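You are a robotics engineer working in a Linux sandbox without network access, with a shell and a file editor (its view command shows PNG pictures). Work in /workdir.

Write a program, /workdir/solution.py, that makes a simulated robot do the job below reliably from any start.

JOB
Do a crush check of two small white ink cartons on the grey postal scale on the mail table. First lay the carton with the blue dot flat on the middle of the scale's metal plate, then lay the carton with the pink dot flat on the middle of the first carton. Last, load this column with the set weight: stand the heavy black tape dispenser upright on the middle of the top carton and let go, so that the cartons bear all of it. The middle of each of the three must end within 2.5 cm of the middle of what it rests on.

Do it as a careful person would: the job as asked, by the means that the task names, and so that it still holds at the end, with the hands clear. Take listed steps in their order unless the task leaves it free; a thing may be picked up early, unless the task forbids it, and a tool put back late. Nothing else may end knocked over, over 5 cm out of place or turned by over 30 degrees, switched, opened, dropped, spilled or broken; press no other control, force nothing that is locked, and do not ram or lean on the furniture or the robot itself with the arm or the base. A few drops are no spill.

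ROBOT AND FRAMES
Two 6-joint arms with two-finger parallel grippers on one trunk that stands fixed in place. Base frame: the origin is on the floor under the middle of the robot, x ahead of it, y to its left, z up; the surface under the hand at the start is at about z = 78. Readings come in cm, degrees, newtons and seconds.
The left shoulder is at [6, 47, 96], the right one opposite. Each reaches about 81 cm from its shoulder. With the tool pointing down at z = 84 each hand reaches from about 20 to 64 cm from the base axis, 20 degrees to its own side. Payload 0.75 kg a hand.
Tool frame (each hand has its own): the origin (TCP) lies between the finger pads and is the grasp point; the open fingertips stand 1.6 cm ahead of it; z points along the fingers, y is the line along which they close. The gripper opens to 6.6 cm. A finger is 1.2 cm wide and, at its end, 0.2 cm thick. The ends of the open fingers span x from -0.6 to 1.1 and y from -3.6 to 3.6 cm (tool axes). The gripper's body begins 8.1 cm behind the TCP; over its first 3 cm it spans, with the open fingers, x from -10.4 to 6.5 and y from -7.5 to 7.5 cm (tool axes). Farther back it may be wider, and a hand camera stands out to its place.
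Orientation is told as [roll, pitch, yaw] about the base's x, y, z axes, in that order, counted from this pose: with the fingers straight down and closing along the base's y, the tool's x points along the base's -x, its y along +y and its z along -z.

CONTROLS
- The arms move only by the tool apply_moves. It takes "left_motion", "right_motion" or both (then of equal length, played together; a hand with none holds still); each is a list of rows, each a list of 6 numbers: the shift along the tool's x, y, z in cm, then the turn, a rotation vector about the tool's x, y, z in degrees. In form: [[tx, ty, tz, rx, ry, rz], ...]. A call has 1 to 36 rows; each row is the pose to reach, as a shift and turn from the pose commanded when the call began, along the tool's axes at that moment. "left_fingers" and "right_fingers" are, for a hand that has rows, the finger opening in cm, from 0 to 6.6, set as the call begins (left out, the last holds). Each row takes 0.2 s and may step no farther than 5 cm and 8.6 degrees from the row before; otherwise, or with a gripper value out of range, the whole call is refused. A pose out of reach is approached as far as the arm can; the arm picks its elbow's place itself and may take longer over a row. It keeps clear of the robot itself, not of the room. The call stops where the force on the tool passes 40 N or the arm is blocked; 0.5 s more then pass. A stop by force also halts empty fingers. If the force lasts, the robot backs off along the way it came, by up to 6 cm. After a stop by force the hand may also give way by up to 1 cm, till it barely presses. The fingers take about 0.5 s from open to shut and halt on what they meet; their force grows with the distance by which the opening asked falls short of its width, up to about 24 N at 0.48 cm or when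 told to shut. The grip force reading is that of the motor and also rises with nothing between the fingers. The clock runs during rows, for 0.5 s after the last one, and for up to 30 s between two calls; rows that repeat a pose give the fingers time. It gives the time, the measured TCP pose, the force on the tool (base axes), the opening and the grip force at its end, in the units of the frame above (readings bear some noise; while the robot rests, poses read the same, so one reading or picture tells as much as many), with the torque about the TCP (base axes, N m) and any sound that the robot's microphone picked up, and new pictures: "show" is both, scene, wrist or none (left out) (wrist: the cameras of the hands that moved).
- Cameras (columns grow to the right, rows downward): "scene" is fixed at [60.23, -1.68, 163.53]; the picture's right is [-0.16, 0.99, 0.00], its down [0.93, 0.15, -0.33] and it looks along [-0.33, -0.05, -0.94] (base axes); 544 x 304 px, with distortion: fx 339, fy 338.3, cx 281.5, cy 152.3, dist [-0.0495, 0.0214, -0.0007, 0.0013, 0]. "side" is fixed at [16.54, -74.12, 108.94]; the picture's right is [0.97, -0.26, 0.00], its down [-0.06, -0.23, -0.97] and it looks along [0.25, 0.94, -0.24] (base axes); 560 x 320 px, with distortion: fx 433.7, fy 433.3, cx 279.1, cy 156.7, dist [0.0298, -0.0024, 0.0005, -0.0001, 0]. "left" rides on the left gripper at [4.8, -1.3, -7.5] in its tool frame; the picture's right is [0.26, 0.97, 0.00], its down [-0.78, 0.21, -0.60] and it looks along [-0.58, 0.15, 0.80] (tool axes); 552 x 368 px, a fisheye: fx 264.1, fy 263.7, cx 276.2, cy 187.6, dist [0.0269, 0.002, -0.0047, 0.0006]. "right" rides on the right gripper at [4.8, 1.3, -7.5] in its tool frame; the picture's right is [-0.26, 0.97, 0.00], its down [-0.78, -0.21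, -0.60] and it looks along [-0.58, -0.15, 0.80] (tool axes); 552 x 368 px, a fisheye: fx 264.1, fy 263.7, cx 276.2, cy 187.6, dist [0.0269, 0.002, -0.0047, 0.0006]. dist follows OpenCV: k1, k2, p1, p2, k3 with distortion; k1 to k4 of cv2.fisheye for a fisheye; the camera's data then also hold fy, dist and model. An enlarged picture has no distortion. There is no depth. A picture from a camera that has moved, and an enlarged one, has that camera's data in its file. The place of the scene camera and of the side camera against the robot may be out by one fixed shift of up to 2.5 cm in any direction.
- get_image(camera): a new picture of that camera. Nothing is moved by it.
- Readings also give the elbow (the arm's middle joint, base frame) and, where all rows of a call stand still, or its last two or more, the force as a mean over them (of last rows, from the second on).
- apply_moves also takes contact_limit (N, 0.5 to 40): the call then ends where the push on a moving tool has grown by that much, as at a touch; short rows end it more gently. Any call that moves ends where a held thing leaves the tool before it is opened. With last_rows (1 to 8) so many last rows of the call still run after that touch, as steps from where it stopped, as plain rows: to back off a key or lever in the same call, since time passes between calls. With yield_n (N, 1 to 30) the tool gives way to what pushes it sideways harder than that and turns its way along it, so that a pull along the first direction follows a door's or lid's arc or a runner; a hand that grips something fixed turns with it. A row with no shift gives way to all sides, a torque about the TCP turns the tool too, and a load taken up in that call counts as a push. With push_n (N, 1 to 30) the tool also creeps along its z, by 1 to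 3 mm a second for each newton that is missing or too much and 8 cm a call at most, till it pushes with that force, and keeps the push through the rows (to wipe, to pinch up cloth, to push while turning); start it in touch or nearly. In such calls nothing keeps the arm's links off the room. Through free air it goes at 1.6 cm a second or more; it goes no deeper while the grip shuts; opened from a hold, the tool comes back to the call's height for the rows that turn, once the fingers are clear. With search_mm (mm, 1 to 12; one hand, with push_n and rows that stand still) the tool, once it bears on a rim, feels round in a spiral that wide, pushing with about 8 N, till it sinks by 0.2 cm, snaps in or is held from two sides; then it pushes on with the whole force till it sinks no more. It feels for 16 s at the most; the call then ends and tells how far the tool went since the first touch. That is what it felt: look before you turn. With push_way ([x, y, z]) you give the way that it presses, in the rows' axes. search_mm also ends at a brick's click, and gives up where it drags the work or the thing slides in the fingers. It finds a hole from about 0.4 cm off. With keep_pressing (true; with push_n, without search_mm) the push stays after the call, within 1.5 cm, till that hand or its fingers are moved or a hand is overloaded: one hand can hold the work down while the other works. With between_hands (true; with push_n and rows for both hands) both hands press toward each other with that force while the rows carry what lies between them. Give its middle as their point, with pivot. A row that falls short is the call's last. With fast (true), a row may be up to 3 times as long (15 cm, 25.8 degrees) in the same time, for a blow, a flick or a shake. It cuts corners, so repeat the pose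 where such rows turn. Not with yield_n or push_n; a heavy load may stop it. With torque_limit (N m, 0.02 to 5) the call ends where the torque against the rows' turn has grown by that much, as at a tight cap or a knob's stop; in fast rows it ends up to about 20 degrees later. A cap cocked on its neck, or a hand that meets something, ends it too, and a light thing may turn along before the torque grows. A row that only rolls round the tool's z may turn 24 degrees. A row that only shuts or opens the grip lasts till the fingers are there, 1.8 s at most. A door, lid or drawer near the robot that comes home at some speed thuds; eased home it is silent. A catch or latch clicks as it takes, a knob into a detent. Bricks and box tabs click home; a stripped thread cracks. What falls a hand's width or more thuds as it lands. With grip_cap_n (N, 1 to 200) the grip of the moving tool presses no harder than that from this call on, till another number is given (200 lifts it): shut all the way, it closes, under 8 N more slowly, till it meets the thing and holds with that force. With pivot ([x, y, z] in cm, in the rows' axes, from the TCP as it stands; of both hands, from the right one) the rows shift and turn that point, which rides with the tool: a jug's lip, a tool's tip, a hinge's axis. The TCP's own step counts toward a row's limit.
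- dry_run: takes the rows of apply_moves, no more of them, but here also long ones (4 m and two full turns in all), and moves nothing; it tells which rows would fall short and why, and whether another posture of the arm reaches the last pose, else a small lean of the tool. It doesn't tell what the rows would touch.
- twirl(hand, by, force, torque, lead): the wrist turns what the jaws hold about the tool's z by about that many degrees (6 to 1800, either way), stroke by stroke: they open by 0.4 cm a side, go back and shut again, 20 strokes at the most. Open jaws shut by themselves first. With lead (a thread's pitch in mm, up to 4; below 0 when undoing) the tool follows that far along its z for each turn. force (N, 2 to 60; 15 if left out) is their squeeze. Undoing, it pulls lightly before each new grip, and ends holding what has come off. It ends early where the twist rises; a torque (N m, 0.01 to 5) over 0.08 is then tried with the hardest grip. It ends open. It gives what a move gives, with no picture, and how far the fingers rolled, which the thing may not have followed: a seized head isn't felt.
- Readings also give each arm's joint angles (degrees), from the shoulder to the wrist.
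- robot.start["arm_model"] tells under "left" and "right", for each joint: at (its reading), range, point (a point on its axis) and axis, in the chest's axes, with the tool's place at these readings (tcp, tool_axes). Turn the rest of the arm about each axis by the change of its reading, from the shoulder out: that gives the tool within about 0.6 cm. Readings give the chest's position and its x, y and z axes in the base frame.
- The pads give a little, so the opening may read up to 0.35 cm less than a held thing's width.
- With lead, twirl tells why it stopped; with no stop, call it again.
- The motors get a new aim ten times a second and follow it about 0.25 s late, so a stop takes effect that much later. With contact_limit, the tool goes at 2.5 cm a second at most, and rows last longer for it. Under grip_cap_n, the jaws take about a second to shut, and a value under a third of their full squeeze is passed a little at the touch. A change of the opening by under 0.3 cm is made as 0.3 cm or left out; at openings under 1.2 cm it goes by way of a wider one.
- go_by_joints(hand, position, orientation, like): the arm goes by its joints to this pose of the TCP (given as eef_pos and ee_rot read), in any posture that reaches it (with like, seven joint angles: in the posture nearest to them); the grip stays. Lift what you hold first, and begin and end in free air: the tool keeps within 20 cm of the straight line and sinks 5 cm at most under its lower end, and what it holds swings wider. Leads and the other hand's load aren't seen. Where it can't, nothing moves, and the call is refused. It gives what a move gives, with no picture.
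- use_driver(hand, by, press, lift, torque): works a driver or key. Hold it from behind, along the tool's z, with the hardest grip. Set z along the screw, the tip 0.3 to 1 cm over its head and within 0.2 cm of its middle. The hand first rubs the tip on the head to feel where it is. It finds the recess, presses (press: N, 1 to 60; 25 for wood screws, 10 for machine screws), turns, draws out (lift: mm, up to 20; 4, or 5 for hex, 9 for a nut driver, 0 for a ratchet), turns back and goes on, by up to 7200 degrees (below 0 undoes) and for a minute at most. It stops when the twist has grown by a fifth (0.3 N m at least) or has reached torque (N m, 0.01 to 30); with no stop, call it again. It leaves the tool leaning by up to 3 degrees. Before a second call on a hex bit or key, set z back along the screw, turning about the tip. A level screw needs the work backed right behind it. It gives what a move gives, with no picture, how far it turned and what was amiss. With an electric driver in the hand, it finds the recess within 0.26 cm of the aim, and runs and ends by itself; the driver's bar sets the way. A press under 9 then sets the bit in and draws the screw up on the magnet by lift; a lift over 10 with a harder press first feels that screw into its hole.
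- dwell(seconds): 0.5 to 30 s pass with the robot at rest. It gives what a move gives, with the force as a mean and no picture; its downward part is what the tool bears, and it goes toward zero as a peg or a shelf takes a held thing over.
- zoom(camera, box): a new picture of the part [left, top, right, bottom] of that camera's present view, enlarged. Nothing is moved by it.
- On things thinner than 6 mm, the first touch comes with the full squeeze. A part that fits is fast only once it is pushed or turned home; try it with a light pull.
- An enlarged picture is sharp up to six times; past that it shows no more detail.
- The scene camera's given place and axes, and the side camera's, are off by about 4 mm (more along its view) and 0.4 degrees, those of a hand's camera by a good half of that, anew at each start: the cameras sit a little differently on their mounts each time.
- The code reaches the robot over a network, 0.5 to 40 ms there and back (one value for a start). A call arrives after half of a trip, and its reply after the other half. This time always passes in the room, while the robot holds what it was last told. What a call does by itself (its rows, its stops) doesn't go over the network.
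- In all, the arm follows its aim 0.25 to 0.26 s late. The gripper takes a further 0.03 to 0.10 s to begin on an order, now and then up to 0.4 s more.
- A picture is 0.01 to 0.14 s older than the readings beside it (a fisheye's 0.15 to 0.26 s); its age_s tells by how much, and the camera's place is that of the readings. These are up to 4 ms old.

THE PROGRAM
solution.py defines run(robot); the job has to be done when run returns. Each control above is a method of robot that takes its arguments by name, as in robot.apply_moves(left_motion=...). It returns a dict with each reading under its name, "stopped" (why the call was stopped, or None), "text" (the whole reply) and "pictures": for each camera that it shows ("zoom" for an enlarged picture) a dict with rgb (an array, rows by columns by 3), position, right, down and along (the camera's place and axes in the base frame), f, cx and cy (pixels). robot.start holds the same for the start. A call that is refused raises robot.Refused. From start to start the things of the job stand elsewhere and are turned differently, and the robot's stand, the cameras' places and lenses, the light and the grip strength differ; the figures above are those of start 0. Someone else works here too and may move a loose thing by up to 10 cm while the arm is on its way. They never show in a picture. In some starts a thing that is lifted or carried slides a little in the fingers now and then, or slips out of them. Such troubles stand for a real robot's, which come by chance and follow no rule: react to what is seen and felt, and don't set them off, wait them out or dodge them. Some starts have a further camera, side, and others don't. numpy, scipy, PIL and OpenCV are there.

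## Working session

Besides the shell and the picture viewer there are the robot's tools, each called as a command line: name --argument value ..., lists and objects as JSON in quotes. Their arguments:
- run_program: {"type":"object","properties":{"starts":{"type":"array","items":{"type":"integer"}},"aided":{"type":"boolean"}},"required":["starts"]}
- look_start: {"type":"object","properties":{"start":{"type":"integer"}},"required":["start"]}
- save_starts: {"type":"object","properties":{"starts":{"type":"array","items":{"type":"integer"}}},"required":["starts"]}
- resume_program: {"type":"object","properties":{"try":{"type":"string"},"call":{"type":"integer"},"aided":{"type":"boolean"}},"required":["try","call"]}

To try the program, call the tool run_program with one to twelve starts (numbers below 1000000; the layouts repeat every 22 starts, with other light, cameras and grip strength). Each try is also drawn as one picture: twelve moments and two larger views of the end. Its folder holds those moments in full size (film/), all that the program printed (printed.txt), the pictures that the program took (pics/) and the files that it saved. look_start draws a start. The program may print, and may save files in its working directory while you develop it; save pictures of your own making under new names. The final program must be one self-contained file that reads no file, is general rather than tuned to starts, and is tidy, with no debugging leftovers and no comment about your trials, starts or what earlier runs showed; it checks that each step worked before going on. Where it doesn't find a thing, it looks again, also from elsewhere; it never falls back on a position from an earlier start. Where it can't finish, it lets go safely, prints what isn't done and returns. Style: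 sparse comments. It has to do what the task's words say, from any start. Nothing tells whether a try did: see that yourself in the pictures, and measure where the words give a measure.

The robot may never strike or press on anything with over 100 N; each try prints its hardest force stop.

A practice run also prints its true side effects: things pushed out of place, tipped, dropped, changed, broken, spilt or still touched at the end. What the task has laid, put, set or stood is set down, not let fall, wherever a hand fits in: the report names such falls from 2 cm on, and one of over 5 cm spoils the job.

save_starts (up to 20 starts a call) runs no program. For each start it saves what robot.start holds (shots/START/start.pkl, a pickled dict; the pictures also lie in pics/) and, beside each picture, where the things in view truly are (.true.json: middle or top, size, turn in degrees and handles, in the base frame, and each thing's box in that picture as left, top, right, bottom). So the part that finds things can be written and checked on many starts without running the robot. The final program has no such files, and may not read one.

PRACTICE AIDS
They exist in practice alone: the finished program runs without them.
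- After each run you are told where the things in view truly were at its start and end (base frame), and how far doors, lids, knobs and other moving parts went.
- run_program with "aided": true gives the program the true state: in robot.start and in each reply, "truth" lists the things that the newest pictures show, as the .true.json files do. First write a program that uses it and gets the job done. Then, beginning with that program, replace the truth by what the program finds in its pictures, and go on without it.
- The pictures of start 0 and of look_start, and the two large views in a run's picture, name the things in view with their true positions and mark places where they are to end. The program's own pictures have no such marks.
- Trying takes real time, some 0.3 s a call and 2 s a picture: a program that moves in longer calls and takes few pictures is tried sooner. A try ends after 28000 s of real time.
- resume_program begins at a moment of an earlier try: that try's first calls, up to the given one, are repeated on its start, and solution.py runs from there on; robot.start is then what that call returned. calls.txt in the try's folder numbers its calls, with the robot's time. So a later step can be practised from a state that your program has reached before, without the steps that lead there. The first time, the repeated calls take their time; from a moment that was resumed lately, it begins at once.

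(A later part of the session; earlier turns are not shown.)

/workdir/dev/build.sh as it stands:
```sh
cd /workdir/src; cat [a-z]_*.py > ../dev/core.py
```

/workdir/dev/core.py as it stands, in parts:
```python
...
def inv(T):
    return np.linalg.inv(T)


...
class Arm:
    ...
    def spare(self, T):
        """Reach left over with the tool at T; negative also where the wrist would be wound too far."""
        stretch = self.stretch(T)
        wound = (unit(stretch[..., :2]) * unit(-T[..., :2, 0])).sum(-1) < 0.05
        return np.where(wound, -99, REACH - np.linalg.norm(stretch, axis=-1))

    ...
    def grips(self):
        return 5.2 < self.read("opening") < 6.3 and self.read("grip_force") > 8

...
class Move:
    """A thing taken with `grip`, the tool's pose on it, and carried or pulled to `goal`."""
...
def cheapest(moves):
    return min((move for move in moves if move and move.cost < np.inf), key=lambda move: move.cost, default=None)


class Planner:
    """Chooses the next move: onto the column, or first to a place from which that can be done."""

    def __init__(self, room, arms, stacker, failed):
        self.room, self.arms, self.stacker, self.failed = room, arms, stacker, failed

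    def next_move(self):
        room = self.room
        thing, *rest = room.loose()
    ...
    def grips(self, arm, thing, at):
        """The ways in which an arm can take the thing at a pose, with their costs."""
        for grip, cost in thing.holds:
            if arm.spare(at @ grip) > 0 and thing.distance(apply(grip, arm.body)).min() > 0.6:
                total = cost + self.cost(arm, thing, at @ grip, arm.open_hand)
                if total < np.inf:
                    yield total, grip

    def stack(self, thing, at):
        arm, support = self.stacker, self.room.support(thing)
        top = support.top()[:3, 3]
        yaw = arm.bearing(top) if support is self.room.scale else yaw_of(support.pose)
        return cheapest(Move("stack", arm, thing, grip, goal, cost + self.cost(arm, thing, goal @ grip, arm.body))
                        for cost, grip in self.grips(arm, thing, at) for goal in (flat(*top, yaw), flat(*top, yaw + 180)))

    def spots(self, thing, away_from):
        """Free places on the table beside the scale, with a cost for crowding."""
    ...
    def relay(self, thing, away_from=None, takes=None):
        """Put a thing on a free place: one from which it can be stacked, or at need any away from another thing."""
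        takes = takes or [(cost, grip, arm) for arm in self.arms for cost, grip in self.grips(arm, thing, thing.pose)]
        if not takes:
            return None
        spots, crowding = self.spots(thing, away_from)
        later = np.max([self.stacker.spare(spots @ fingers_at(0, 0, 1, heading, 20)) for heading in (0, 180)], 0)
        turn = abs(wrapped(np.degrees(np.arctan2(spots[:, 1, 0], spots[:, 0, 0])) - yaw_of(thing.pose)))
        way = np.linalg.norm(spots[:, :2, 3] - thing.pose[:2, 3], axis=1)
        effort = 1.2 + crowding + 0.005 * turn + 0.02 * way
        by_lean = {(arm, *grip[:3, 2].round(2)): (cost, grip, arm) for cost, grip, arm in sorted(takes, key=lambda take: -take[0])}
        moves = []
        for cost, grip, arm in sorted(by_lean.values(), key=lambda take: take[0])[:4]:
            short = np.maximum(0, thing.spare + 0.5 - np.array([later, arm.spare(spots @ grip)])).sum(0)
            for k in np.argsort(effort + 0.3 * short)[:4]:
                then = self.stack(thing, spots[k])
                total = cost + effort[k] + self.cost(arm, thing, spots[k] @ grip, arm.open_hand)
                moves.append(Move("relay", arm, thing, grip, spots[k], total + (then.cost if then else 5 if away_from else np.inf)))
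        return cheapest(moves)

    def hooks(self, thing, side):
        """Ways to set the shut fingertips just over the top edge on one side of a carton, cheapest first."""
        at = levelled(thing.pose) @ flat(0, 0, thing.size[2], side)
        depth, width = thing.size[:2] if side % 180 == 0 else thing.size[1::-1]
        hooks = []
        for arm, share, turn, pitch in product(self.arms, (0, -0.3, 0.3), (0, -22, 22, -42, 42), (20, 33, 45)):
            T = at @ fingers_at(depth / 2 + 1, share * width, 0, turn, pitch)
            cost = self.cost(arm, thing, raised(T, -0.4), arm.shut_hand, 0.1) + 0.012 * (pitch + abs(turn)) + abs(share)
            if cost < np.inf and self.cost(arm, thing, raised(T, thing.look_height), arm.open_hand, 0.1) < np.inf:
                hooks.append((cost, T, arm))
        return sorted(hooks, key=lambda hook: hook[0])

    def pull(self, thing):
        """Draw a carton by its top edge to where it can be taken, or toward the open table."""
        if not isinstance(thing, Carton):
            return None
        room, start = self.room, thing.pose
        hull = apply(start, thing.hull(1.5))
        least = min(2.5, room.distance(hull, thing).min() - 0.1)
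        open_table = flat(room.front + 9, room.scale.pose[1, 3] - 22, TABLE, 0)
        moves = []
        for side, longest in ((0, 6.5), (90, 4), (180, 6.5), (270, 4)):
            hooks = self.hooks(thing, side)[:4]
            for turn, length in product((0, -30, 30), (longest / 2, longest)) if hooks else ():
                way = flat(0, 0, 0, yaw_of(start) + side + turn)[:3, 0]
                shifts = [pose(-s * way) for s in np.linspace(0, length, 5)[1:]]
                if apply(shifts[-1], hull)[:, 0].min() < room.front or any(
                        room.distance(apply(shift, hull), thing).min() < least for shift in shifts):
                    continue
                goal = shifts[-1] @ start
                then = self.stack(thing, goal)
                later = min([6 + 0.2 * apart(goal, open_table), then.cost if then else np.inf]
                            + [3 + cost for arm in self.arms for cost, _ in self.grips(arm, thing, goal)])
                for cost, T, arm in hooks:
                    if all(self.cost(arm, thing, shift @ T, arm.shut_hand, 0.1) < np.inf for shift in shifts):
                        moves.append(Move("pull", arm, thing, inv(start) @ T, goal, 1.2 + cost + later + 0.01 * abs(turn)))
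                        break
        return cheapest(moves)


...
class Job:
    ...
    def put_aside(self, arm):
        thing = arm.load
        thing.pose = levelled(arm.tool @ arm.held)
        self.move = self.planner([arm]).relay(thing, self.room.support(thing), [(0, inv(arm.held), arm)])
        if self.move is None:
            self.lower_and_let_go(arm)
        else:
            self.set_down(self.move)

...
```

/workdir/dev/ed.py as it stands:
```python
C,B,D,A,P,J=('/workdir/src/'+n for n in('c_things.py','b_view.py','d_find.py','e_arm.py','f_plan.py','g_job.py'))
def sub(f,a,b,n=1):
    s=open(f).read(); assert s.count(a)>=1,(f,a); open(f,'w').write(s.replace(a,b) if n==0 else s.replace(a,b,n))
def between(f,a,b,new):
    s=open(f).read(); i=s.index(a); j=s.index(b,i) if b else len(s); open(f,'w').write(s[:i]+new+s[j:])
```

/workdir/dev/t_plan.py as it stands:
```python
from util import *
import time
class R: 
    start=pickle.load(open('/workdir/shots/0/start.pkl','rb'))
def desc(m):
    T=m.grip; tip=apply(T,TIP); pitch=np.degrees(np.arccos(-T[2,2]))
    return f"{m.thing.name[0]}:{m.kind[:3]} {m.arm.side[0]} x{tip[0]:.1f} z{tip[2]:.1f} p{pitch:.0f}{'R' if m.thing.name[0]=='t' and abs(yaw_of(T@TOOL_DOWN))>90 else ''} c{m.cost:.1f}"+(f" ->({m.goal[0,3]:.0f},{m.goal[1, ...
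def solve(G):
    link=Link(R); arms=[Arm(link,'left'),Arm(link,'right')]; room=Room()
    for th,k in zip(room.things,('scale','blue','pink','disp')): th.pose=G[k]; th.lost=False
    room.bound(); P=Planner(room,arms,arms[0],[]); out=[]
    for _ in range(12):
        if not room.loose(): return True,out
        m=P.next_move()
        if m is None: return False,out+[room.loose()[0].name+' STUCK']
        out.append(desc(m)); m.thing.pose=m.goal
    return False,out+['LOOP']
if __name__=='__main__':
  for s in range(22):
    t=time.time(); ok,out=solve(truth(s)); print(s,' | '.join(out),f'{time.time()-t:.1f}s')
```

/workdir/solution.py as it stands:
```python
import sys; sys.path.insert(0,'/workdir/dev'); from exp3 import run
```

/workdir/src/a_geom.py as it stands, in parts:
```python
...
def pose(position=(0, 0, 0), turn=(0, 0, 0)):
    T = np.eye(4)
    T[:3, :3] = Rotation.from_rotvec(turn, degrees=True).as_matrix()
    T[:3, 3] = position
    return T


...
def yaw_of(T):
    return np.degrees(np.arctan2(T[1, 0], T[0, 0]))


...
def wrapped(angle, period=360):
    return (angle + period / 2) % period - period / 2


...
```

```bash
cd /workdir/dev; python3 - <<'E'
from ed import *
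sub(A,".sum(-1) < 0.05",".sum(-1) < -0.15")
between(P,"        later = np.max([self.stacker","    def hooks",'''
        def strain(arm, grip):
            return 0.3 * np.maximum(0, thing.spare + 0.5 - arm.spare(spots @ grip))

        later = np.min([cost + strain(self.stacker, grip) for grip, cost in one_per_lean(thing.holds)], 0)
        turn = abs(wrapped(np.degrees(np.arctan2(spots[:, 1, 0], spots[:, 0, 0])) - yaw_of(thing.pose)))
        way = np.linalg.norm(spots[:, :2, 3] - thing.pose[:2, 3], axis=1)
        effort = 1.2 + crowding + 0.005 * turn + 0.02 * way
        moves = []
        for arm, holds in takes.items():
            for grip, cost in one_per_lean(holds)[:4]:
                for k in np.argsort(effort + later + strain(arm, grip))[:4]:
                    then = self.stack(thing, spots[k])
                    total = cost + effort[k] + self.cost(arm, thing, spots[k] @ grip, arm.open_hand)
                    total += then.cost if then else 5 if away_from else np.inf
                    moves.append(Move("relay", arm, thing, grip, spots[k], total))
        return cheapest(moves)

''')
sub(P,'''        takes = takes or [(cost, grip, arm) for arm in self.arms for cost, grip in self.grips(arm, thing, thing.pose)]
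        if not takes:
''','''        takes = takes or {arm: list(self.grips(arm, thing, thing.pose)) for arm in self.arms}
        if not any(takes.values()):
''')
sub(P,"yield total, grip","yield grip, total")
sub(P,"for cost, grip in self.grips(arm, thing, at) for goal","for grip, cost in self.grips(arm, thing, at) for goal")
sub(P,"for cost, _ in self.grips","for _, cost in self.grips")
sub(P,"class Planner:",'''def one_per_lean(holds):
    """The cheapest hold for each direction of the tool, cheapest first."""
    best = {}
    for grip, cost in sorted(holds, key=lambda hold: hold[1]):
        best.setdefault(tuple(grip[:3, 2].round(2)), (grip, cost))
    return list(best.values())


class Planner:''')
sub(J,"[(0, inv(arm.held), arm)]","{arm: [(inv(arm.held), 0)]}")
E
sh build.sh; python3 t_plan.py | sed -E 's/ x0.4 z0.7//g; s/ z0.6//g; s/ x0.0//g'; cd ..;  echo "import sys; sys.path.insert(0,'/workdir/dev'); from wrap import run" > solution.py
```

```text
0 b:rel r p10 c4.2 ->(36,-16,105) | b:sta l x2.0 p35 c1.2 | p:sta l p20 c0.0 | t:rel r p12 c3.6 ->(38,-6,-30) | t:sta l p35 c1.1 1.5s
1 b:rel r p20 c1.7 ->(36,-7,-30) | b:sta l p20 c0.0 | p:sta l x-2.0 p28 c1.0 | t:rel r p4 c3.1 ->(38,-7,-45) | t:sta l p35 c0.9 1.4s
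2 b:sta l p28 c0.8 | p:pul r x-2.7 z2.4 p45 c8.1 ->(54,-1,0) | p:rel r p35 c2.9 ->(40,-1,0) | p:sta l p20 c0.0 | t:rel r p4 c3.1 ->(38,-7,-45) | t:sta l p35 c0.9 1.3s
3 b:sta l p20 c0.0 | p:pul l x5.5 z2.4 p45 c4.0 ->(49,-1,0) | p:sta l p28 c1.0 | t:rel r p35 c4.6 ->(43,-1,0) | t:sta l p35 c1.7 1.0s
4 b:sta l p20 c0.0 | p:sta l x-1.0 p28 c1.1 | t:rel r p35 c3.4 ->(34,0,90) | t:sta l p12R c0.0 0.8s
5 b:sta l x-2.0 p20 c0.5 | p:rel r p28 c3.3 ->(36,-6,-15) | p:sta l p20 c0.1 | t:rel r p12 c3.4 ->(38,-6,-30) | t:sta l p35 c1.1 1.2s
6 b:rel r x-2.0 p20 c4.1 ->(36,-12,-15) | b:sta l x-1.0 p35 c1.7 | p:sta l x-2.0 z1.0 p20 c2.4 | t:rel r p12 c3.5 ->(38,-6,-30) | t:sta l p35 c1.1 1.3s
7 b:sta l x-2.0 p28 c1.9 | p:sta l p28 c1.0 | t:rel r p4 c3.0 ->(38,-7,-45) | t:sta l p35 c0.9 0.8s
8 b:rel r p20 c1.6 ->(36,-6,-15) | b:sta l p20 c0.1 | p:rel r x-1.0 p20 c3.3 ->(36,-6,-15) | p:sta l p20 c0.1 | t:rel r p12 c3.4 ->(38,-6,-30) | t:sta l p35 c1.1 1.6s
9 b:sta l x-2.0 z1.0 p28 c2.3 | p:rel r x-2.0 p20 c2.9 ->(40,1,0) | p:sta l p20 c0.2 | t:rel r p4 c2.9 ->(38,-7,-45) | t:sta l p35 c0.9 1.3s
10 b:sta l p28 c0.3 | p:pul l x5.5 z2.4 p45 c3.6 ->(48,-1,0) | p:sta l p28 c0.8 | t:rel r p28 c3.4 ->(38,-1,0) | t:sta l p35 c1.0 1.2s
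11 b:rel r p20 c1.5 ->(36,-3,0) | b:sta l p20 c0.0 | p:pul l x5.5 z2.4 p45 c3.0 ->(45,-2,0) | p:sta l p28 c0.7 | t:rel r p4 c3.2 ->(38,-7,-45) | t:sta l p35 c0.9 2.1s
12 b:sta l p20 c0.0 | p:sta l x-1.0 z1.0 p10 c2.7 | t:rel r p4 c3.0 ->(38,-7,-45) | t:sta l p35 c0.9 1.5s
13 b:sta l p20 c0.0 | p:pul l x5.5 z2.4 p45 c3.9 ->(54,4,0) | p:sta l p28 c0.6 | t:rel r p28 c2.4 ->(34,0,90) | t:sta l p12R c0.0 1.3s
14 b:sta l x-2.0 z1.0 p28 c2.7 | p:pul r x-2.7 z2.4 p45 c8.2 ->(57,-2,0) | p:rel r x-2.0 p35 c3.4 ->(40,-1,0) | p:sta l p20 c0.0 | t:rel r p4 c3.0 ->(38,-7,-45) | t:sta l p35 c0.9 2.2s
15 b:rel r x-1.0 p28 c2.1 ->(36,-6,-15) | b:sta l p20 c0.1 | p:rel r p20 c1.7 ->(36,-6,-15) | p:sta l p20 c0.1 | t:rel r p12 c3.5 ->(38,-6,-30) | t:sta l p35 c1.1 1.8s
16 b:rel r p20 c1.6 ->(36,-6,-15) | b:sta l p20 c0.1 | p:rel r x-1.0 p28 c2.4 ->(36,-6,-15) | p:sta l p20 c0.1 | t:rel r p12 c3.7 ->(38,-6,-30) | t:sta l p35 c1.1 1.7s
17 b:rel r p20 c1.6 ->(36,-6,-15) | b:sta l p20 c0.1 | p:rel r x-2.0 p28 c2.7 ->(36,-6,-15) | p:sta l p20 c0.1 | t:rel r p12 c3.6 ->(38,-6,-30) | t:sta l p35 c1.1 1.7s
18 b:sta l p20 c0.0 | p:rel r x-1.0 p28 c2.2 ->(40,-1,0) | p:sta l p20 c0.0 | t:rel r p4 c3.1 ->(38,-7,-45) | t:sta l p35 c0.9 1.4s
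19 b:rel r p20 c1.6 ->(36,-6,-15) | b:sta l p20 c0.1 | p:rel r p28 c2.4 ->(36,-6,-15) | p:sta l p20 c0.1 | t:rel r p12 c3.7 ->(38,-6,-30) | t:sta l p35 c1.1 2.0s
20 b:sta l p28 c0.7 | p:rel r p20 c2.5 ->(36,-6,-15) | p:sta l p20 c0.1 | t:rel r p12 c3.4 ->(38,-6,-30) | t:sta l p35 c1.1 1.5s
21 b:sta l p20 c0.0 | p:pul l x5.5 z2.4 p45 c4.4 ->(50,-1,0) | p:sta l p28 c1.1 | t:rel r p12 c3.2 ->(38,-5,-30) | t:sta l p35 c0.7 1.2s
```

run_program --starts '[2,4,10]' --aided true

```text
start 2: the program ran to its end; ended at 337 s after 204 calls; force stops 18, the hardest at 40 N; side effects: none; picture: runs/019_start2/film.png
truly, at the start (base frame, cm): cyan ink box middle [33.7, -7.9, 79.2], turned 90.0 degrees; postal scale pan top [51.0, 17.0, 82.4], turned -90.0 degrees; magenta ink box middle [56.2, 2.2, 79.2], turned 90.0 degrees; tape dispenser middle [39.2, -20.2, 81.6], turned -180.0 degrees; postal scale unit switch middle [38.8, 10.0, 81.5], turned to -7.0 degrees (shut -7.0, open 7.0); postal scale tare button middle [38.8, 22.2, 81.3], slid to -0.0 (shut 0.0, open 0.2); postal scale power button middle [38.8, 24.8, 81.3], slid to -0.0 (shut 0.0, open 0.2); scale pan middle [51.0, 17.0, 82.1], slid to 0.05 (shut -0.1, open 0.7); postal scale middle [48.0, 17.0, 79.5], turned -90.0 degrees; disc duplicator copy button middle [64.7, -14.0, 95.5], slid to -0.0 (shut 0.0, open 0.2); disc duplicator check button middle [64.7, -17.3, 95.5], slid to -0.0 (shut 0.0, open 0.2); blunt pencil middle [52.0, -30.2, 78.4], turned -93.0 degrees; label printer print button middle [71.6, 18.0, 86.8], slid to -0.0 (shut 0.0, open 0.2); disc duplicator power switch middle [69.0, -17.0, 98.5], turned to -7.0 degrees (shut -7.0, open 7.0); mail table far left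 drawer middle [48.3, -2.3, 65.6], slid to 0.0 (shut 0.0, open 35.2)
truly, at the end (base frame, cm): cyan ink box middle [51.4, 16.9, 83.5], turned 58.0 degrees; postal scale pan top [51.0, 17.0, 82.3], turned -90.0 degrees; magenta ink box middle [51.3, 17.0, 85.9], turned 54.0 degrees; tape dispenser middle [33.5, 0.7, 81.6], turned 131.0 degrees; coaster with transfer middle [40.0, -56.0, 78.2], turned -85.0 degrees; postal scale power button middle [38.8, 24.8, 81.3], slid to -0.0 (shut 0.0, open 0.2); postal scale tare button middle [38.8, 22.2, 81.3], slid to -0.0 (shut 0.0, open 0.2); coaster with transfer middle [40.0, -67.0, 78.2], turned -80.0 degrees; coaster heat press power switch middle [55.5, -49.0, 80.1], turned to -7.0 degrees (shut -7.0, open 7.0); blunt pencil middle [52.0, -30.2, 78.4], turned -93.0 degrees; blunt pencil middle [55.0, -30.2, 78.4], turned -84.0 degrees; postal scale middle [48.0, 17.0, 79.5], turned -90.0 degrees; postal scale unit switch middle [38.8, 10.0, 81.5], turned to -7.0 degrees (shut -7.0, open 7.0); scale pan middle [51.0, 17.0, 82.0], slid to 0.07 (shut -0.1, open 0.7)
truly, parts that move: postal scale unit switch turns from -7 (shut) to 7 (open) degrees: -7 at the start, -7 to -7 on the way, -7 at the end; postal scale tare button slides from 0 (shut) to 2 (open) mm: -0 at the start, -0 to -0 on the way, -0 at the end; postal scale power button slides from 0 (shut) to 2 (open) mm: -0 at the start, -0 to -0 on the way, -0 at the end; scale pan slides from -1 (shut) to 7 (open) mm: 0.5 at the start, 0.5 to 3.1 on the way, 0.7 at the end; disc duplicator copy button slides from 0 (shut) to 2 (open) mm: -0 at the start, -0 to -0 on the way, -0 at the end; disc duplicator check button slides from 0 (shut) to 2 (open) mm: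 -0 at the start, -0 to -0 on the way, -0 at the end; label printer print button slides from 0 (shut) to 2 (open) mm: -0 at the start, -0 to -0 on the way, -0 at the end; disc duplicator power switch turns from -7 (shut) to 7 (open) degrees: -7 at the start, -7 to -7 on the way, -7 at the end
 40 N (the readings are from after the stop); the commanded pose is now the measured one
the left arm stopped: stopped in row 6 (left hand): the force on the tool passed its limit at 40 N (the readings are from after the stop); the commanded pose is now the measured one
the left arm stopped: stopped in row 6 (left hand): the force on the tool passed its limit at 40 N (the readings are from after the stop); the commanded pose is now the measured one
the left arm stopped: stopped in row 6 (left hand): the force on the tool passed its limit at 40 N (the readings are from after the stop); the commanded pose is now the measured one
the left arm stopped: stopped in row 5 (left hand): the force on the tool passed its limit at 40 N (the readings are from after the stop); the commanded pose is now the measured one
the left arm stopped: stopped in row 6 (left hand): the force on the tool passed its limit at 40 N (the readings are from after the stop); the commanded pose is now the measured one
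the left arm stopped: stopped in row 4 (left hand): the force on the tool passed its limit at 40 N (the readings are from after the stop); the commanded pose is now the measured one
the left arm stopped: stopped in row 6 (left hand): the force on the tool passed its limit at 40 N (the readings are from after the stop); the commanded pose is now the measured one
the left arm stopped: stopped in row 6 (left hand): the force on the tool passed its limit at 40 N (the readings are from after the stop); the commanded pose is now the measured one
the left arm stopped: stopped in row 5 (left hand): the force on the tool passed its limit at 40 N (the readings are from after the stop); the commanded pose is now the measured one
the left arm stopped: stopped in row 6 (left hand): the force on the tool passed its limit at 40 N (the readings are from after the stop); the commanded pose is now the measured one
the left arm stopped: stopped in row 6 (left hand): the force on the tool passed its limit at 40 N (the readings are from after the stop); the commanded pose is now the measured one
the left arm stopped: stopped in row 3 (left hand): the force on the tool passed its limit at 40 N (the readings are from after the stop); the commanded pose is now the measured one
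the left arm stopped: stopped in row 6 (left hand): the force on the tool passed its limit at 40 N (the readings are from after the stop); the commanded pose is now the measured one
not done: the tape dispenser is not in place

start 4: the program ran to its end; ended at 1015 s after 597 calls; force stops 1, the hardest at 40 N; side effects: none; picture: runs/019_start4/film.png
truly, at the start (base frame, cm): cyan ink box middle [33.5, 0.7, 79.2], turned 90.0 degrees; postal scale pan top [51.0, 22.0, 82.4], turned -90.0 degrees; magenta ink box middle [51.6, 0.6, 79.2], turned 90.0 degrees; tape dispenser middle [54.5, -9.1, 81.6], turned -180.0 degrees; postal scale unit switch middle [38.8, 15.0, 81.5], turned to -7.0 degrees (shut -7.0, open 7.0); postal scale tare button middle [38.8, 27.2, 81.3], slid to -0.0 (shut 0.0, open 0.2); scale pan middle [51.0, 22.0, 82.1], slid to 0.05 (shut -0.1, open 0.7); postal scale middle [48.0, 22.0, 79.5], turned -90.0 degrees; postal scale power button middle [38.8, 29.8, 81.3], slid to -0.0 (shut 0.0, open 0.2); blunt pencil middle [52.0, -25.2, 78.4], turned -93.0 degrees; disc duplicator check button middle [64.7, -12.3, 95.5], slid to -0.0 (shut 0.0, open 0.2); disc duplicator copy button middle [64.7, -9.0, 95.5], slid to -0.0 (shut 0.0, open 0.2); blunt pencil middle [55.0, -25.2, 78.4], turned -84.0 degrees; mail table far left drawer middle [48.3, 2.7, 65.6], slid to 0.0 (shut 0.0, open 35.2); label printer print button middle [71.6, 23.0, 86.8], slid to -0.0 (shut 0.0, open 0.2); disc duplicator power switch middle [69.0, -12.0, 98.5], turned to -7.0 degrees (shut -7.0, open 7.0)
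truly, at the end (base frame, cm): cyan ink box middle [51.1, 21.0, 83.5], turned 61.0 degrees; postal scale pan top [51.0, 22.0, 82.3], turned -90.0 degrees; magenta ink box middle [50.4, 21.3, 85.9], turned 59.0 degrees; tape dispenser middle [39.8, 3.3, 81.6], turned -14.0 degrees; coaster with transfer middle [40.0, -51.0, 78.2], turned -85.0 degrees; postal scale power button middle [38.8, 29.8, 81.3], slid to -0.0 (shut 0.0, open 0.2); postal scale tare button middle [38.8, 27.2, 81.3], slid to -0.0 (shut 0.0, open 0.2); coaster with transfer middle [40.0, -62.0, 78.2], turned -80.0 degrees; coaster heat press power switch middle [55.5, -44.0, 80.1], turned to -7.0 degrees (shut -7.0, open 7.0); postal scale unit switch middle [38.8, 15.0, 81.5], turned to -7.0 degrees (shut -7.0, open 7.0); postal scale middle [48.0, 22.0, 79.5], turned -90.0 degrees; scale pan middle [51.0, 22.0, 82.0], slid to 0.07 (shut -0.1, open 0.7); blunt pencil middle [52.0, -25.2, 78.4], turned -93.0 degrees; blunt pencil middle [55.0, -25.2, 78.4], turned -84.0 degrees
truly, parts that move: postal scale unit switch turns from -7 (shut) to 7 (open) degrees: -7 at the start, -7 to -7 on the way, -7 at the end; postal scale tare button slides from 0 (shut) to 2 (open) mm: -0 at the start, -0 to -0 on the way, -0 at the end; scale pan slides from -1 (shut) to 7 (open) mm: 0.5 at the start, 0.5 to 3.4 on the way, 0.7 at the end; postal scale power button slides from 0 (shut) to 2 (open) mm: -0 at the start, -0 to -0 on the way, -0 at the end; disc duplicator check button slides from 0 (shut) to 2 (open) mm: -0 at the start, -0 to -0 on the way, -0 at the end; disc duplicator copy button slides from 0 (shut) to 2 (open) mm: -0 at the start, -0 to -0 on the way, -0 at the end; mail table far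 left drawer slides from 0 (shut) to 352 (open) mm: 0 at the start, 0 to 0 on the way, 0 at the end; label printer print button slides from 0 (shut) to 2 (open) mm: -0 at the start, -0 to -0 on the way, -0 at the end
stack: blue carton, left hand
the blue carton has slid in the fingers
stack: blue carton, left hand
stack: pink carton, left hand
relay: tape dispenser, right hand
the right arm stopped: stopped in row 5 (right hand): the force on the tool passed its limit at 40 N (the readings are from after the stop); the commanded pose is now the measured one
stack: tape dispenser, left hand
the left arm stopped: stopped in row 9 (left hand): the held thing left the tool; the commanded pose is now the measured one
stack: tape dispenser, left hand
the pink carton is not to be seen on the scale
stack: tape dispenser, left hand
the pink carton is not to be seen on the scale
stack: tape dispenser, left hand
the pink carton is not to be seen on the scale
stack: tape dispenser, left hand
the pink carton is not to be seen on the scale
the left arm stopped: stopped in row 8 (left hand): the held thing left the tool; the commanded pose is now the measured one
stack: tape dispenser, left hand
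the pink carton is not to be seen on the scale
stack: tape dispenser, left hand
the tape dispenser has slid in the fingers
stack: tape dispenser, left hand
the pink carton is not to be seen on the scale
stack: tape dispenser, left hand
the pink carton is not to be seen on the scale
stack: tape dispenser, left hand
the pink carton is not to be seen on the scale
stack: tape dispenser, left hand
the pink carton is not to be seen on the scale
stack: tape dispenser, left hand
the pink carton is not to be seen on the scale
not done: the pink carton is not in place, the tape dispenser is not in place

start 10: the program ran to its end; ended at 984 s after 579 calls; force stops 2, the hardest at 40 N; side effects: none; picture: runs/019_start10/film.png
truly, at the start (base frame, cm): cyan ink box middle [39.5, -3.9, 79.2], turned 90.0 degrees; postal scale pan top [51.0, 17.0, 82.4], turned -90.0 degrees; magenta ink box middle [53.6, 2.3, 79.2], turned 90.0 degrees; tape dispenser middle [52.6, -12.3, 81.6], turned -180.0 degrees; postal scale unit switch middle [38.8, 10.0, 81.5], turned to -7.0 degrees (shut -7.0, open 7.0); postal scale tare button middle [38.8, 22.2, 81.3], slid to -0.0 (shut 0.0, open 0.2); postal scale power button middle [38.8, 24.8, 81.3], slid to -0.0 (shut 0.0, open 0.2); scale pan middle [51.0, 17.0, 82.1], slid to 0.05 (shut -0.1, open 0.7); postal scale middle [48.0, 17.0, 79.5], turned -90.0 degrees; disc duplicator copy button middle [64.7, -14.0, 95.5], slid to -0.0 (shut 0.0, open 0.2); disc duplicator check button middle [64.7, -17.3, 95.5], slid to -0.0 (shut 0.0, open 0.2); blunt pencil middle [52.0, -30.2, 78.4], turned -93.0 degrees; blunt pencil middle [55.0, -30.2, 78.4], turned -84.0 degrees; disc duplicator power switch middle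 [69.0, -17.0, 98.5], turned to -7.0 degrees (shut -7.0, open 7.0); mail table far left drawer middle [48.3, -2.3, 65.6], slid to 0.0 (shut 0.0, open 35.2); duplicator master tray middle [70.7, -11.0, 87.3], slid to 0.0 (shut 0.0, open 14.5)
truly, at the end (base frame, cm): cyan ink box middle [51.9, 18.2, 83.5], turned 59.0 degrees; postal scale pan top [51.0, 17.0, 82.3], turned -90.0 degrees; magenta ink box middle [52.2, 18.8, 85.9], turned 59.0 degrees; tape dispenser middle [37.8, -0.2, 81.6], turned -29.0 degrees; coaster with transfer middle [40.0, -56.0, 78.2], turned -85.0 degrees; postal scale power button middle [38.8, 24.8, 81.3], slid to -0.0 (shut 0.0, open 0.2); postal scale tare button middle [38.8, 22.2, 81.3], slid to -0.0 (shut 0.0, open 0.2); coaster with transfer middle [40.0, -67.0, 78.2], turned -80.0 degrees; coaster heat press power switch middle [55.5, -49.0, 80.1], turned to -7.0 degrees (shut -7.0, open 7.0); blunt pencil middle [52.0, -30.2, 78.4], turned -93.0 degrees; blunt pencil middle [55.0, -30.2, 78.4], turned -84.0 degrees; postal scale unit switch middle [38.8, 10.0, 81.5], turned to -7.0 degrees (shut -7.0, open 7.0); postal scale middle [48.0, 17.0, 79.5], turned -90.0 degrees; scale pan middle [51.0, 17.0, 82.0], slid to 0.07 (shut -0.1, open 0.7)
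truly, parts that move: postal scale unit switch turns from -7 (shut) to 7 (open) degrees: -7 at the start, -7 to -7 on the way, -7 at the end; postal scale tare button slides from 0 (shut) to 2 (open) mm: -0 at the start, -0 to -0 on the way, -0 at the end; postal scale power button slides from 0 (shut) to 2 (open) mm: -0 at the start, -0 to -0 on the way, -0 at the end; scale pan slides from -1 (shut) to 7 (open) mm: 0.5 at the start, 0.5 to 3.5 on the way, 0.7 at the end; disc duplicator copy button slides from 0 (shut) to 2 (open) mm: -0 at the start, -0 to -0 on the way, -0 at the end; disc duplicator check button slides from 0 (shut) to 2 (open) mm: -0 at the start, -0 to -0 on the way, -0 at the end; disc duplicator power switch turns from -7 (shut) to 7 (open) degrees: -7 at the start, -7 to -7 on the way, -7 at the end; mail table far left drawer slides from 0 (shut) to 352 (open) mm: 0 at the start, 0 to 0 on the way, 0 at the end
stack: blue carton, left hand
pull: pink carton, left hand
stack: pink carton, left hand
relay: tape dispenser, right hand
the tape dispenser has shifted
relay: tape dispenser, right hand
stack: tape dispenser, left hand
the pink carton is not to be seen on the scale
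stack: tape dispenser, left hand
the pink carton is not to be seen on the scale
stack: tape dispenser, left hand
the pink carton is not to be seen on the scale
stack: tape dispenser, left hand
the pink carton is not to be seen on the scale
stack: tape dispenser, left hand
the pink carton is not to be seen on the scale
stack: tape dispenser, left hand
the pink carton is not to be seen on the scale
stack: tape dispenser, left hand
the pink carton is not to be seen on the scale
stack: tape dispenser, left hand
the left arm stopped: stopped in row 9 (left hand): the force on the tool passed its limit at 40 N (the readings are from after the stop); the commanded pose is now the measured one
the left arm stopped: stopped in row 6 (left hand): the force on the tool passed its limit at 40 N (the readings are from after the stop); the commanded pose is now the measured one
the pink carton is not to be seen on the scale
stack: tape dispenser, left hand
the pink carton is not to be seen on the scale
stack: tape dispenser, left hand
the pink carton is not to be seen on the scale
stack: tape dispenser, left hand
the pink carton is not to be seen on the scale
stack: tape dispenser, left hand
the pink carton is not to be seen on the scale
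not done: the pink carton is not in place, the tape dispenser is not in place
```

```bash
cd /workdir; grep -n "PRINT" runs/019_start2/log.txt | cut -c1-70 | head -9; n=$(grep -n "PRINT stack: tape" runs/019_start2/log.txt | head -1 | cut -d: -f1); sed -n "$((n-1)),$((n+42))p" runs/019_start2/log.txt | sed -E 's/ +/ /g; s/\[ /[/g; s/ \]/]/g; s/\(the readings.*//; s/tape dispenser/disp/g; s/ carton//g; s/ mount.*//; s/ lag \[.*//; s/stopped in row/STOP/; s/: the force on.*//' | grep -v "^PRINT the left" | cut -c1-140
```

```text
35:PRINT stack: blue carton, left hand
89:PRINT pull: pink carton, right hand
118:PRINT relay: pink carton, right hand
164:PRINT stack: pink carton, left hand
224:PRINT relay: tape dispenser, right hand
257:PRINT the tape dispenser has slid in the fingers
268:PRINT relay: tape dispenser, right hand
313:PRINT stack: tape dispenser, left hand
332:PRINT the left arm stopped: stopped in row 5 (left hand): the forc
plan stack disp left x0.4 z0.7 p35 h0 c1.2 from (39.8,-7.0,77.8 y-45 t0.0) to (51.5,17.4,86.9 y-36 t0.0)
PRINT stack: disp, left hand
TAKE
LINE_UP
 #156 266.2s l 18r [39.69 -6.66 85.29] F[2.5 -2.5 5.6] o6.60 d54 
 #157 zoom {'camera': 'left', 'box': [136, 0, 537, 231]}
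 best disp: (39.2,-7.4,77.8 y-45 t0.5) m1.00 r0.80 t1.0 s0.95 TRUE(38.6,-7.9,78.0 y-48 t0)@157
 error left [-0.08 -3.03 -0.62] -> (39.2,-7.4,77.8 y-45 t0.0)
 #158 267.6s l 4r [39.04 -7.07 83.99] F[-2.2 5.6 4.7] o6.60 d54 
 #159 269.1s l 5r [39.09 -7.31 82.73] F[1.5 -0.6 6.1] o6.60 d54 
 #160 270.7s l 5r [39.02 -7.21 81.14] F[-2.1 2.4 5.2] o6.60 d53 
 #161 272.0s l 4r [39.01 -7.29 80.] F[0.1 0.9 5.9] o6.60 d53 
 #162 zoom {'camera': 'left', 'box': [0, 0, 552, 368]}
 best disp: (39.3,-7.2,77.8 y-43 t0.4) m1.00 r0.74 t1.0 s0.68 TRUE(38.6,-7.9,78.0 y-48 t0)@162
 error left [-0.24 -2.69 -2.87] -> (39.3,-7.2,77.8 y-45 t0.0)
 fingers 0
 #163 274.1s l 5r [39.05 -7.27 79.87] F[-6.7 10.7 5.3] o5.76 d53 
 #164 275.7s l 5r [38.87 -6.9 79.86] F[3.2 -5.3 -12.] o5.76 d53 
 #165 277.2s l 5r [38.84 -6.77 79.94] F[4.5 -6.9 -17.5] o5.76 d54 
 #166 278.8s l 5r [38.84 -6.91 80.1] F[0.1 1.1 -2.1] o5.76 d53 STOP 5 (left hand)
RECOVER
 #167 280.7s l 6r [38.69 -6.6 80.1] F[-1.8 3.4 -1.1] o5.76 d54 STOP 6 (left hand)
RECOVER
 #168 282.5s l 6r [38.54 -6.39 80.3] F[-3.3 5.9 -1.4] o5.76 d54 STOP 6 (left hand)
RECOVER
 #169 284.4s l 6r [38.39 -6.14 80.56] F[-0.8 1.9 -0.4] o5.76 d54 STOP 6 (left hand)
RECOVER
 #170 286.7s l 6r [38.21 -5.85 80.81] F[-2.7 4.1 -2.2] o5.76 d54 STOP 6 (left hand)
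RECOVER
 #171 288.5s l 6r [38.08 -5.62 81.21] F[11.9 -21. -27.3] o5.76 d55 
 #172 289.1s l 0r [38.05 -5.61 81.26] F[-2.2 4.3 -2.9] o5.76 d55 stopped (left hand)
SET_DOWN
CHECK_SUPPORT
 #173 290.6s l 18r [37.67 -4.93 81.57] F[1.3 -2.6 0.1] o5.76 d55 STOP 5 (left hand)
RECOVER
 #174 292.7s l 6r [37.47 -4.59 81.61] F[-4.2 6.7 -1.2] o5.76 d55 STOP 6 (left hand)
RECOVER
```

```bash
cd /workdir; cat > dev/ex.sh <<'E'
#!/bin/sh
# ex.sh RUN START pattern nth before after
f=/workdir/runs/$(printf %03d $1)_start$2/log.txt
n=$(grep -n "$3" $f | sed -n "$4p" | cut -d: -f1); a=$((n-$5)); [ $a -lt 1 ] && a=1
sed -n "$a,$((n+$6))p" $f | sed -E 's/ +/ /g; s/\[ /[/g; s/ \]/]/g; s/\(the readings.*//; s/; the commanded.*//; s/tape dispenser/disp/g; s/ carton//g; s/ mount.*//; s/ lag \[.*//; s/stopped in row/STOP/; s/: the force on.*/ F/; s/\{.camera.: //; s/, .box.*//' | cut -c1-140
E
sh dev/ex.sh 19 10 CHECK_SUPPORT 2 12 20; sh dev/ex.sh 19 4 CHECK_SUPPORT 3 1 14
```

```text
 #120 zoom 'left'
 best disp: (34.9,-1.5,77.7 y92 t2.0) m1.00 r0.44 t1.0 s0.78 TRUE(34.3,-2.5,78.0 y92 t0)@120
 error left [-4.6 -0.45 -3.99] -> (34.8,-1.6,77.7 y90 t0.0)
 fingers 0
 #121 214.1s l 5r [34.6 -1.28 80.18] F[-2.6 3.3 5.9] o5.77 d55 
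 #122 215.7s l 5r [34.37 -0.82 80.26] F[-1.9 1.6 -11.4] o5.77 d55 
 #123 217.2s l 5r [34.52 -0.92 81.05] F[-0.1 -1.1 -14.8] o5.77 d55 
 #124 218.6s l 4r [34.75 -1.25 82.12] F[7.8 -10.1 -13.1] o5.77 d55 
 #125 get_image 'left'}
 best disp: (35.0,-1.7,79.6 y91 t1.1) m1.00 r0.48 t1.0 s0.63 TRUE(34.5,-2.4,80.0 y92 t1)@125
 load True moved [-0.1 0.1 0.01] [0.2 -0.93 -0.38]
SET_DOWN
CHECK_SUPPORT
 #126 225.9s l 26r [43.45 7.25 91.93] F[-5. 4.9 -2.7] o5.77 d55 
 #127 get_image 'left'}
 best disp: (43.9,6.9,89.7 y146 t3.6) m1.00 r0.83 t1.0 s0.61 TRUE(43.4,6.3,89.8 y148 t2)@127
 load True moved [-0.23 -0.34 -0.25] [1.89 -2.69 1.64]
 best pink: None TRUE(52.2,18.8,84.7 y-31 t0)@127
 search pink z84.6: None TRUE(52.2,18.8,84.7 y-31 t0)@127
 #128 227.8s l 6r [38.91 9.21 92.39] F[14.9 -17.3 -7.4] o5.77 d51 
 #129 get_image 'left'}
 best disp: (39.3,8.8,90.2 y146 t3.8) m0.98 r0.72 t1.0 s0.60 TRUE(38.8,8.2,90.2 y148 t2)@129
 load True moved [0. -0.03 0.01] [0.01 -0.11 0.05]
 best pink: None TRUE(52.2,18.8,84.7 y-31 t0)@129
 search pink z84.6: None TRUE(52.2,18.8,84.7 y-31 t0)@129
 #130 231.2s l 5r [41.76 10.84 92.32] F[-15.9 14.4 -9.] o5.77 d52 
 #131 get_image 'left'}
 best disp: (42.2,10.5,90.1 y145 t2.8) m1.00 r0.79 t1.0 s0.60 TRUE(41.7,9.9,90.1 y148 t2)@131
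 load True moved [-0.02 0.02 0.04] [-0.04 0.22 0.03]
 best pink: None TRUE(52.2,18.8,84.7 y-31 t0)@131
 search pink z84.6: None TRUE(52.2,18.8,84.7 y-31 t0)@131
PRINT the pink is not to be seen on the scale
RECOVER
SET_DOWN
CHECK_SUPPORT
 #147 259.7s l 28r [43.36 9.07 91.2] F[15.9 -16.7 -9.] o5.78 d52 
 #148 get_image 'left'}
 best disp: (43.7,8.9,88.9 y151 t1.4) m0.98 r0.73 t1.0 s0.61 TRUE(43.8,8.8,88.8 y150 t2)@148
 load True moved [0.1 -0.1 0.26] [0.94 0.59 -0.05]
 best pink: None TRUE(50.4,21.3,84.7 y-31 t0)@148
 search pink z84.5: None TRUE(50.4,21.3,84.7 y-31 t0)@148
 #149 263.2s l 6r [38.97 10.74 91.53] F[16.3 -15.4 -7.9] o5.78 d47 
 #150 get_image 'left'}
 best disp: (39.2,10.5,89.2 y151 t1.5) m1.00 r0.79 t1.0 s0.59 TRUE(39.5,10.4,89.2 y150 t2)@150
 load True moved [0.03 -0.03 -0.01] [0.04 -0.07 -0.07]
 best pink: None TRUE(50.4,21.3,84.7 y-31 t0)@150
 search pink z84.5: None TRUE(50.4,21.3,84.7 y-31 t0)@150
 #151 264.9s l 5r [41.84 12.62 91.66] F[-14.7 12.6 -8.1] o5.78 d48 
 #152 get_image 'left'}
```

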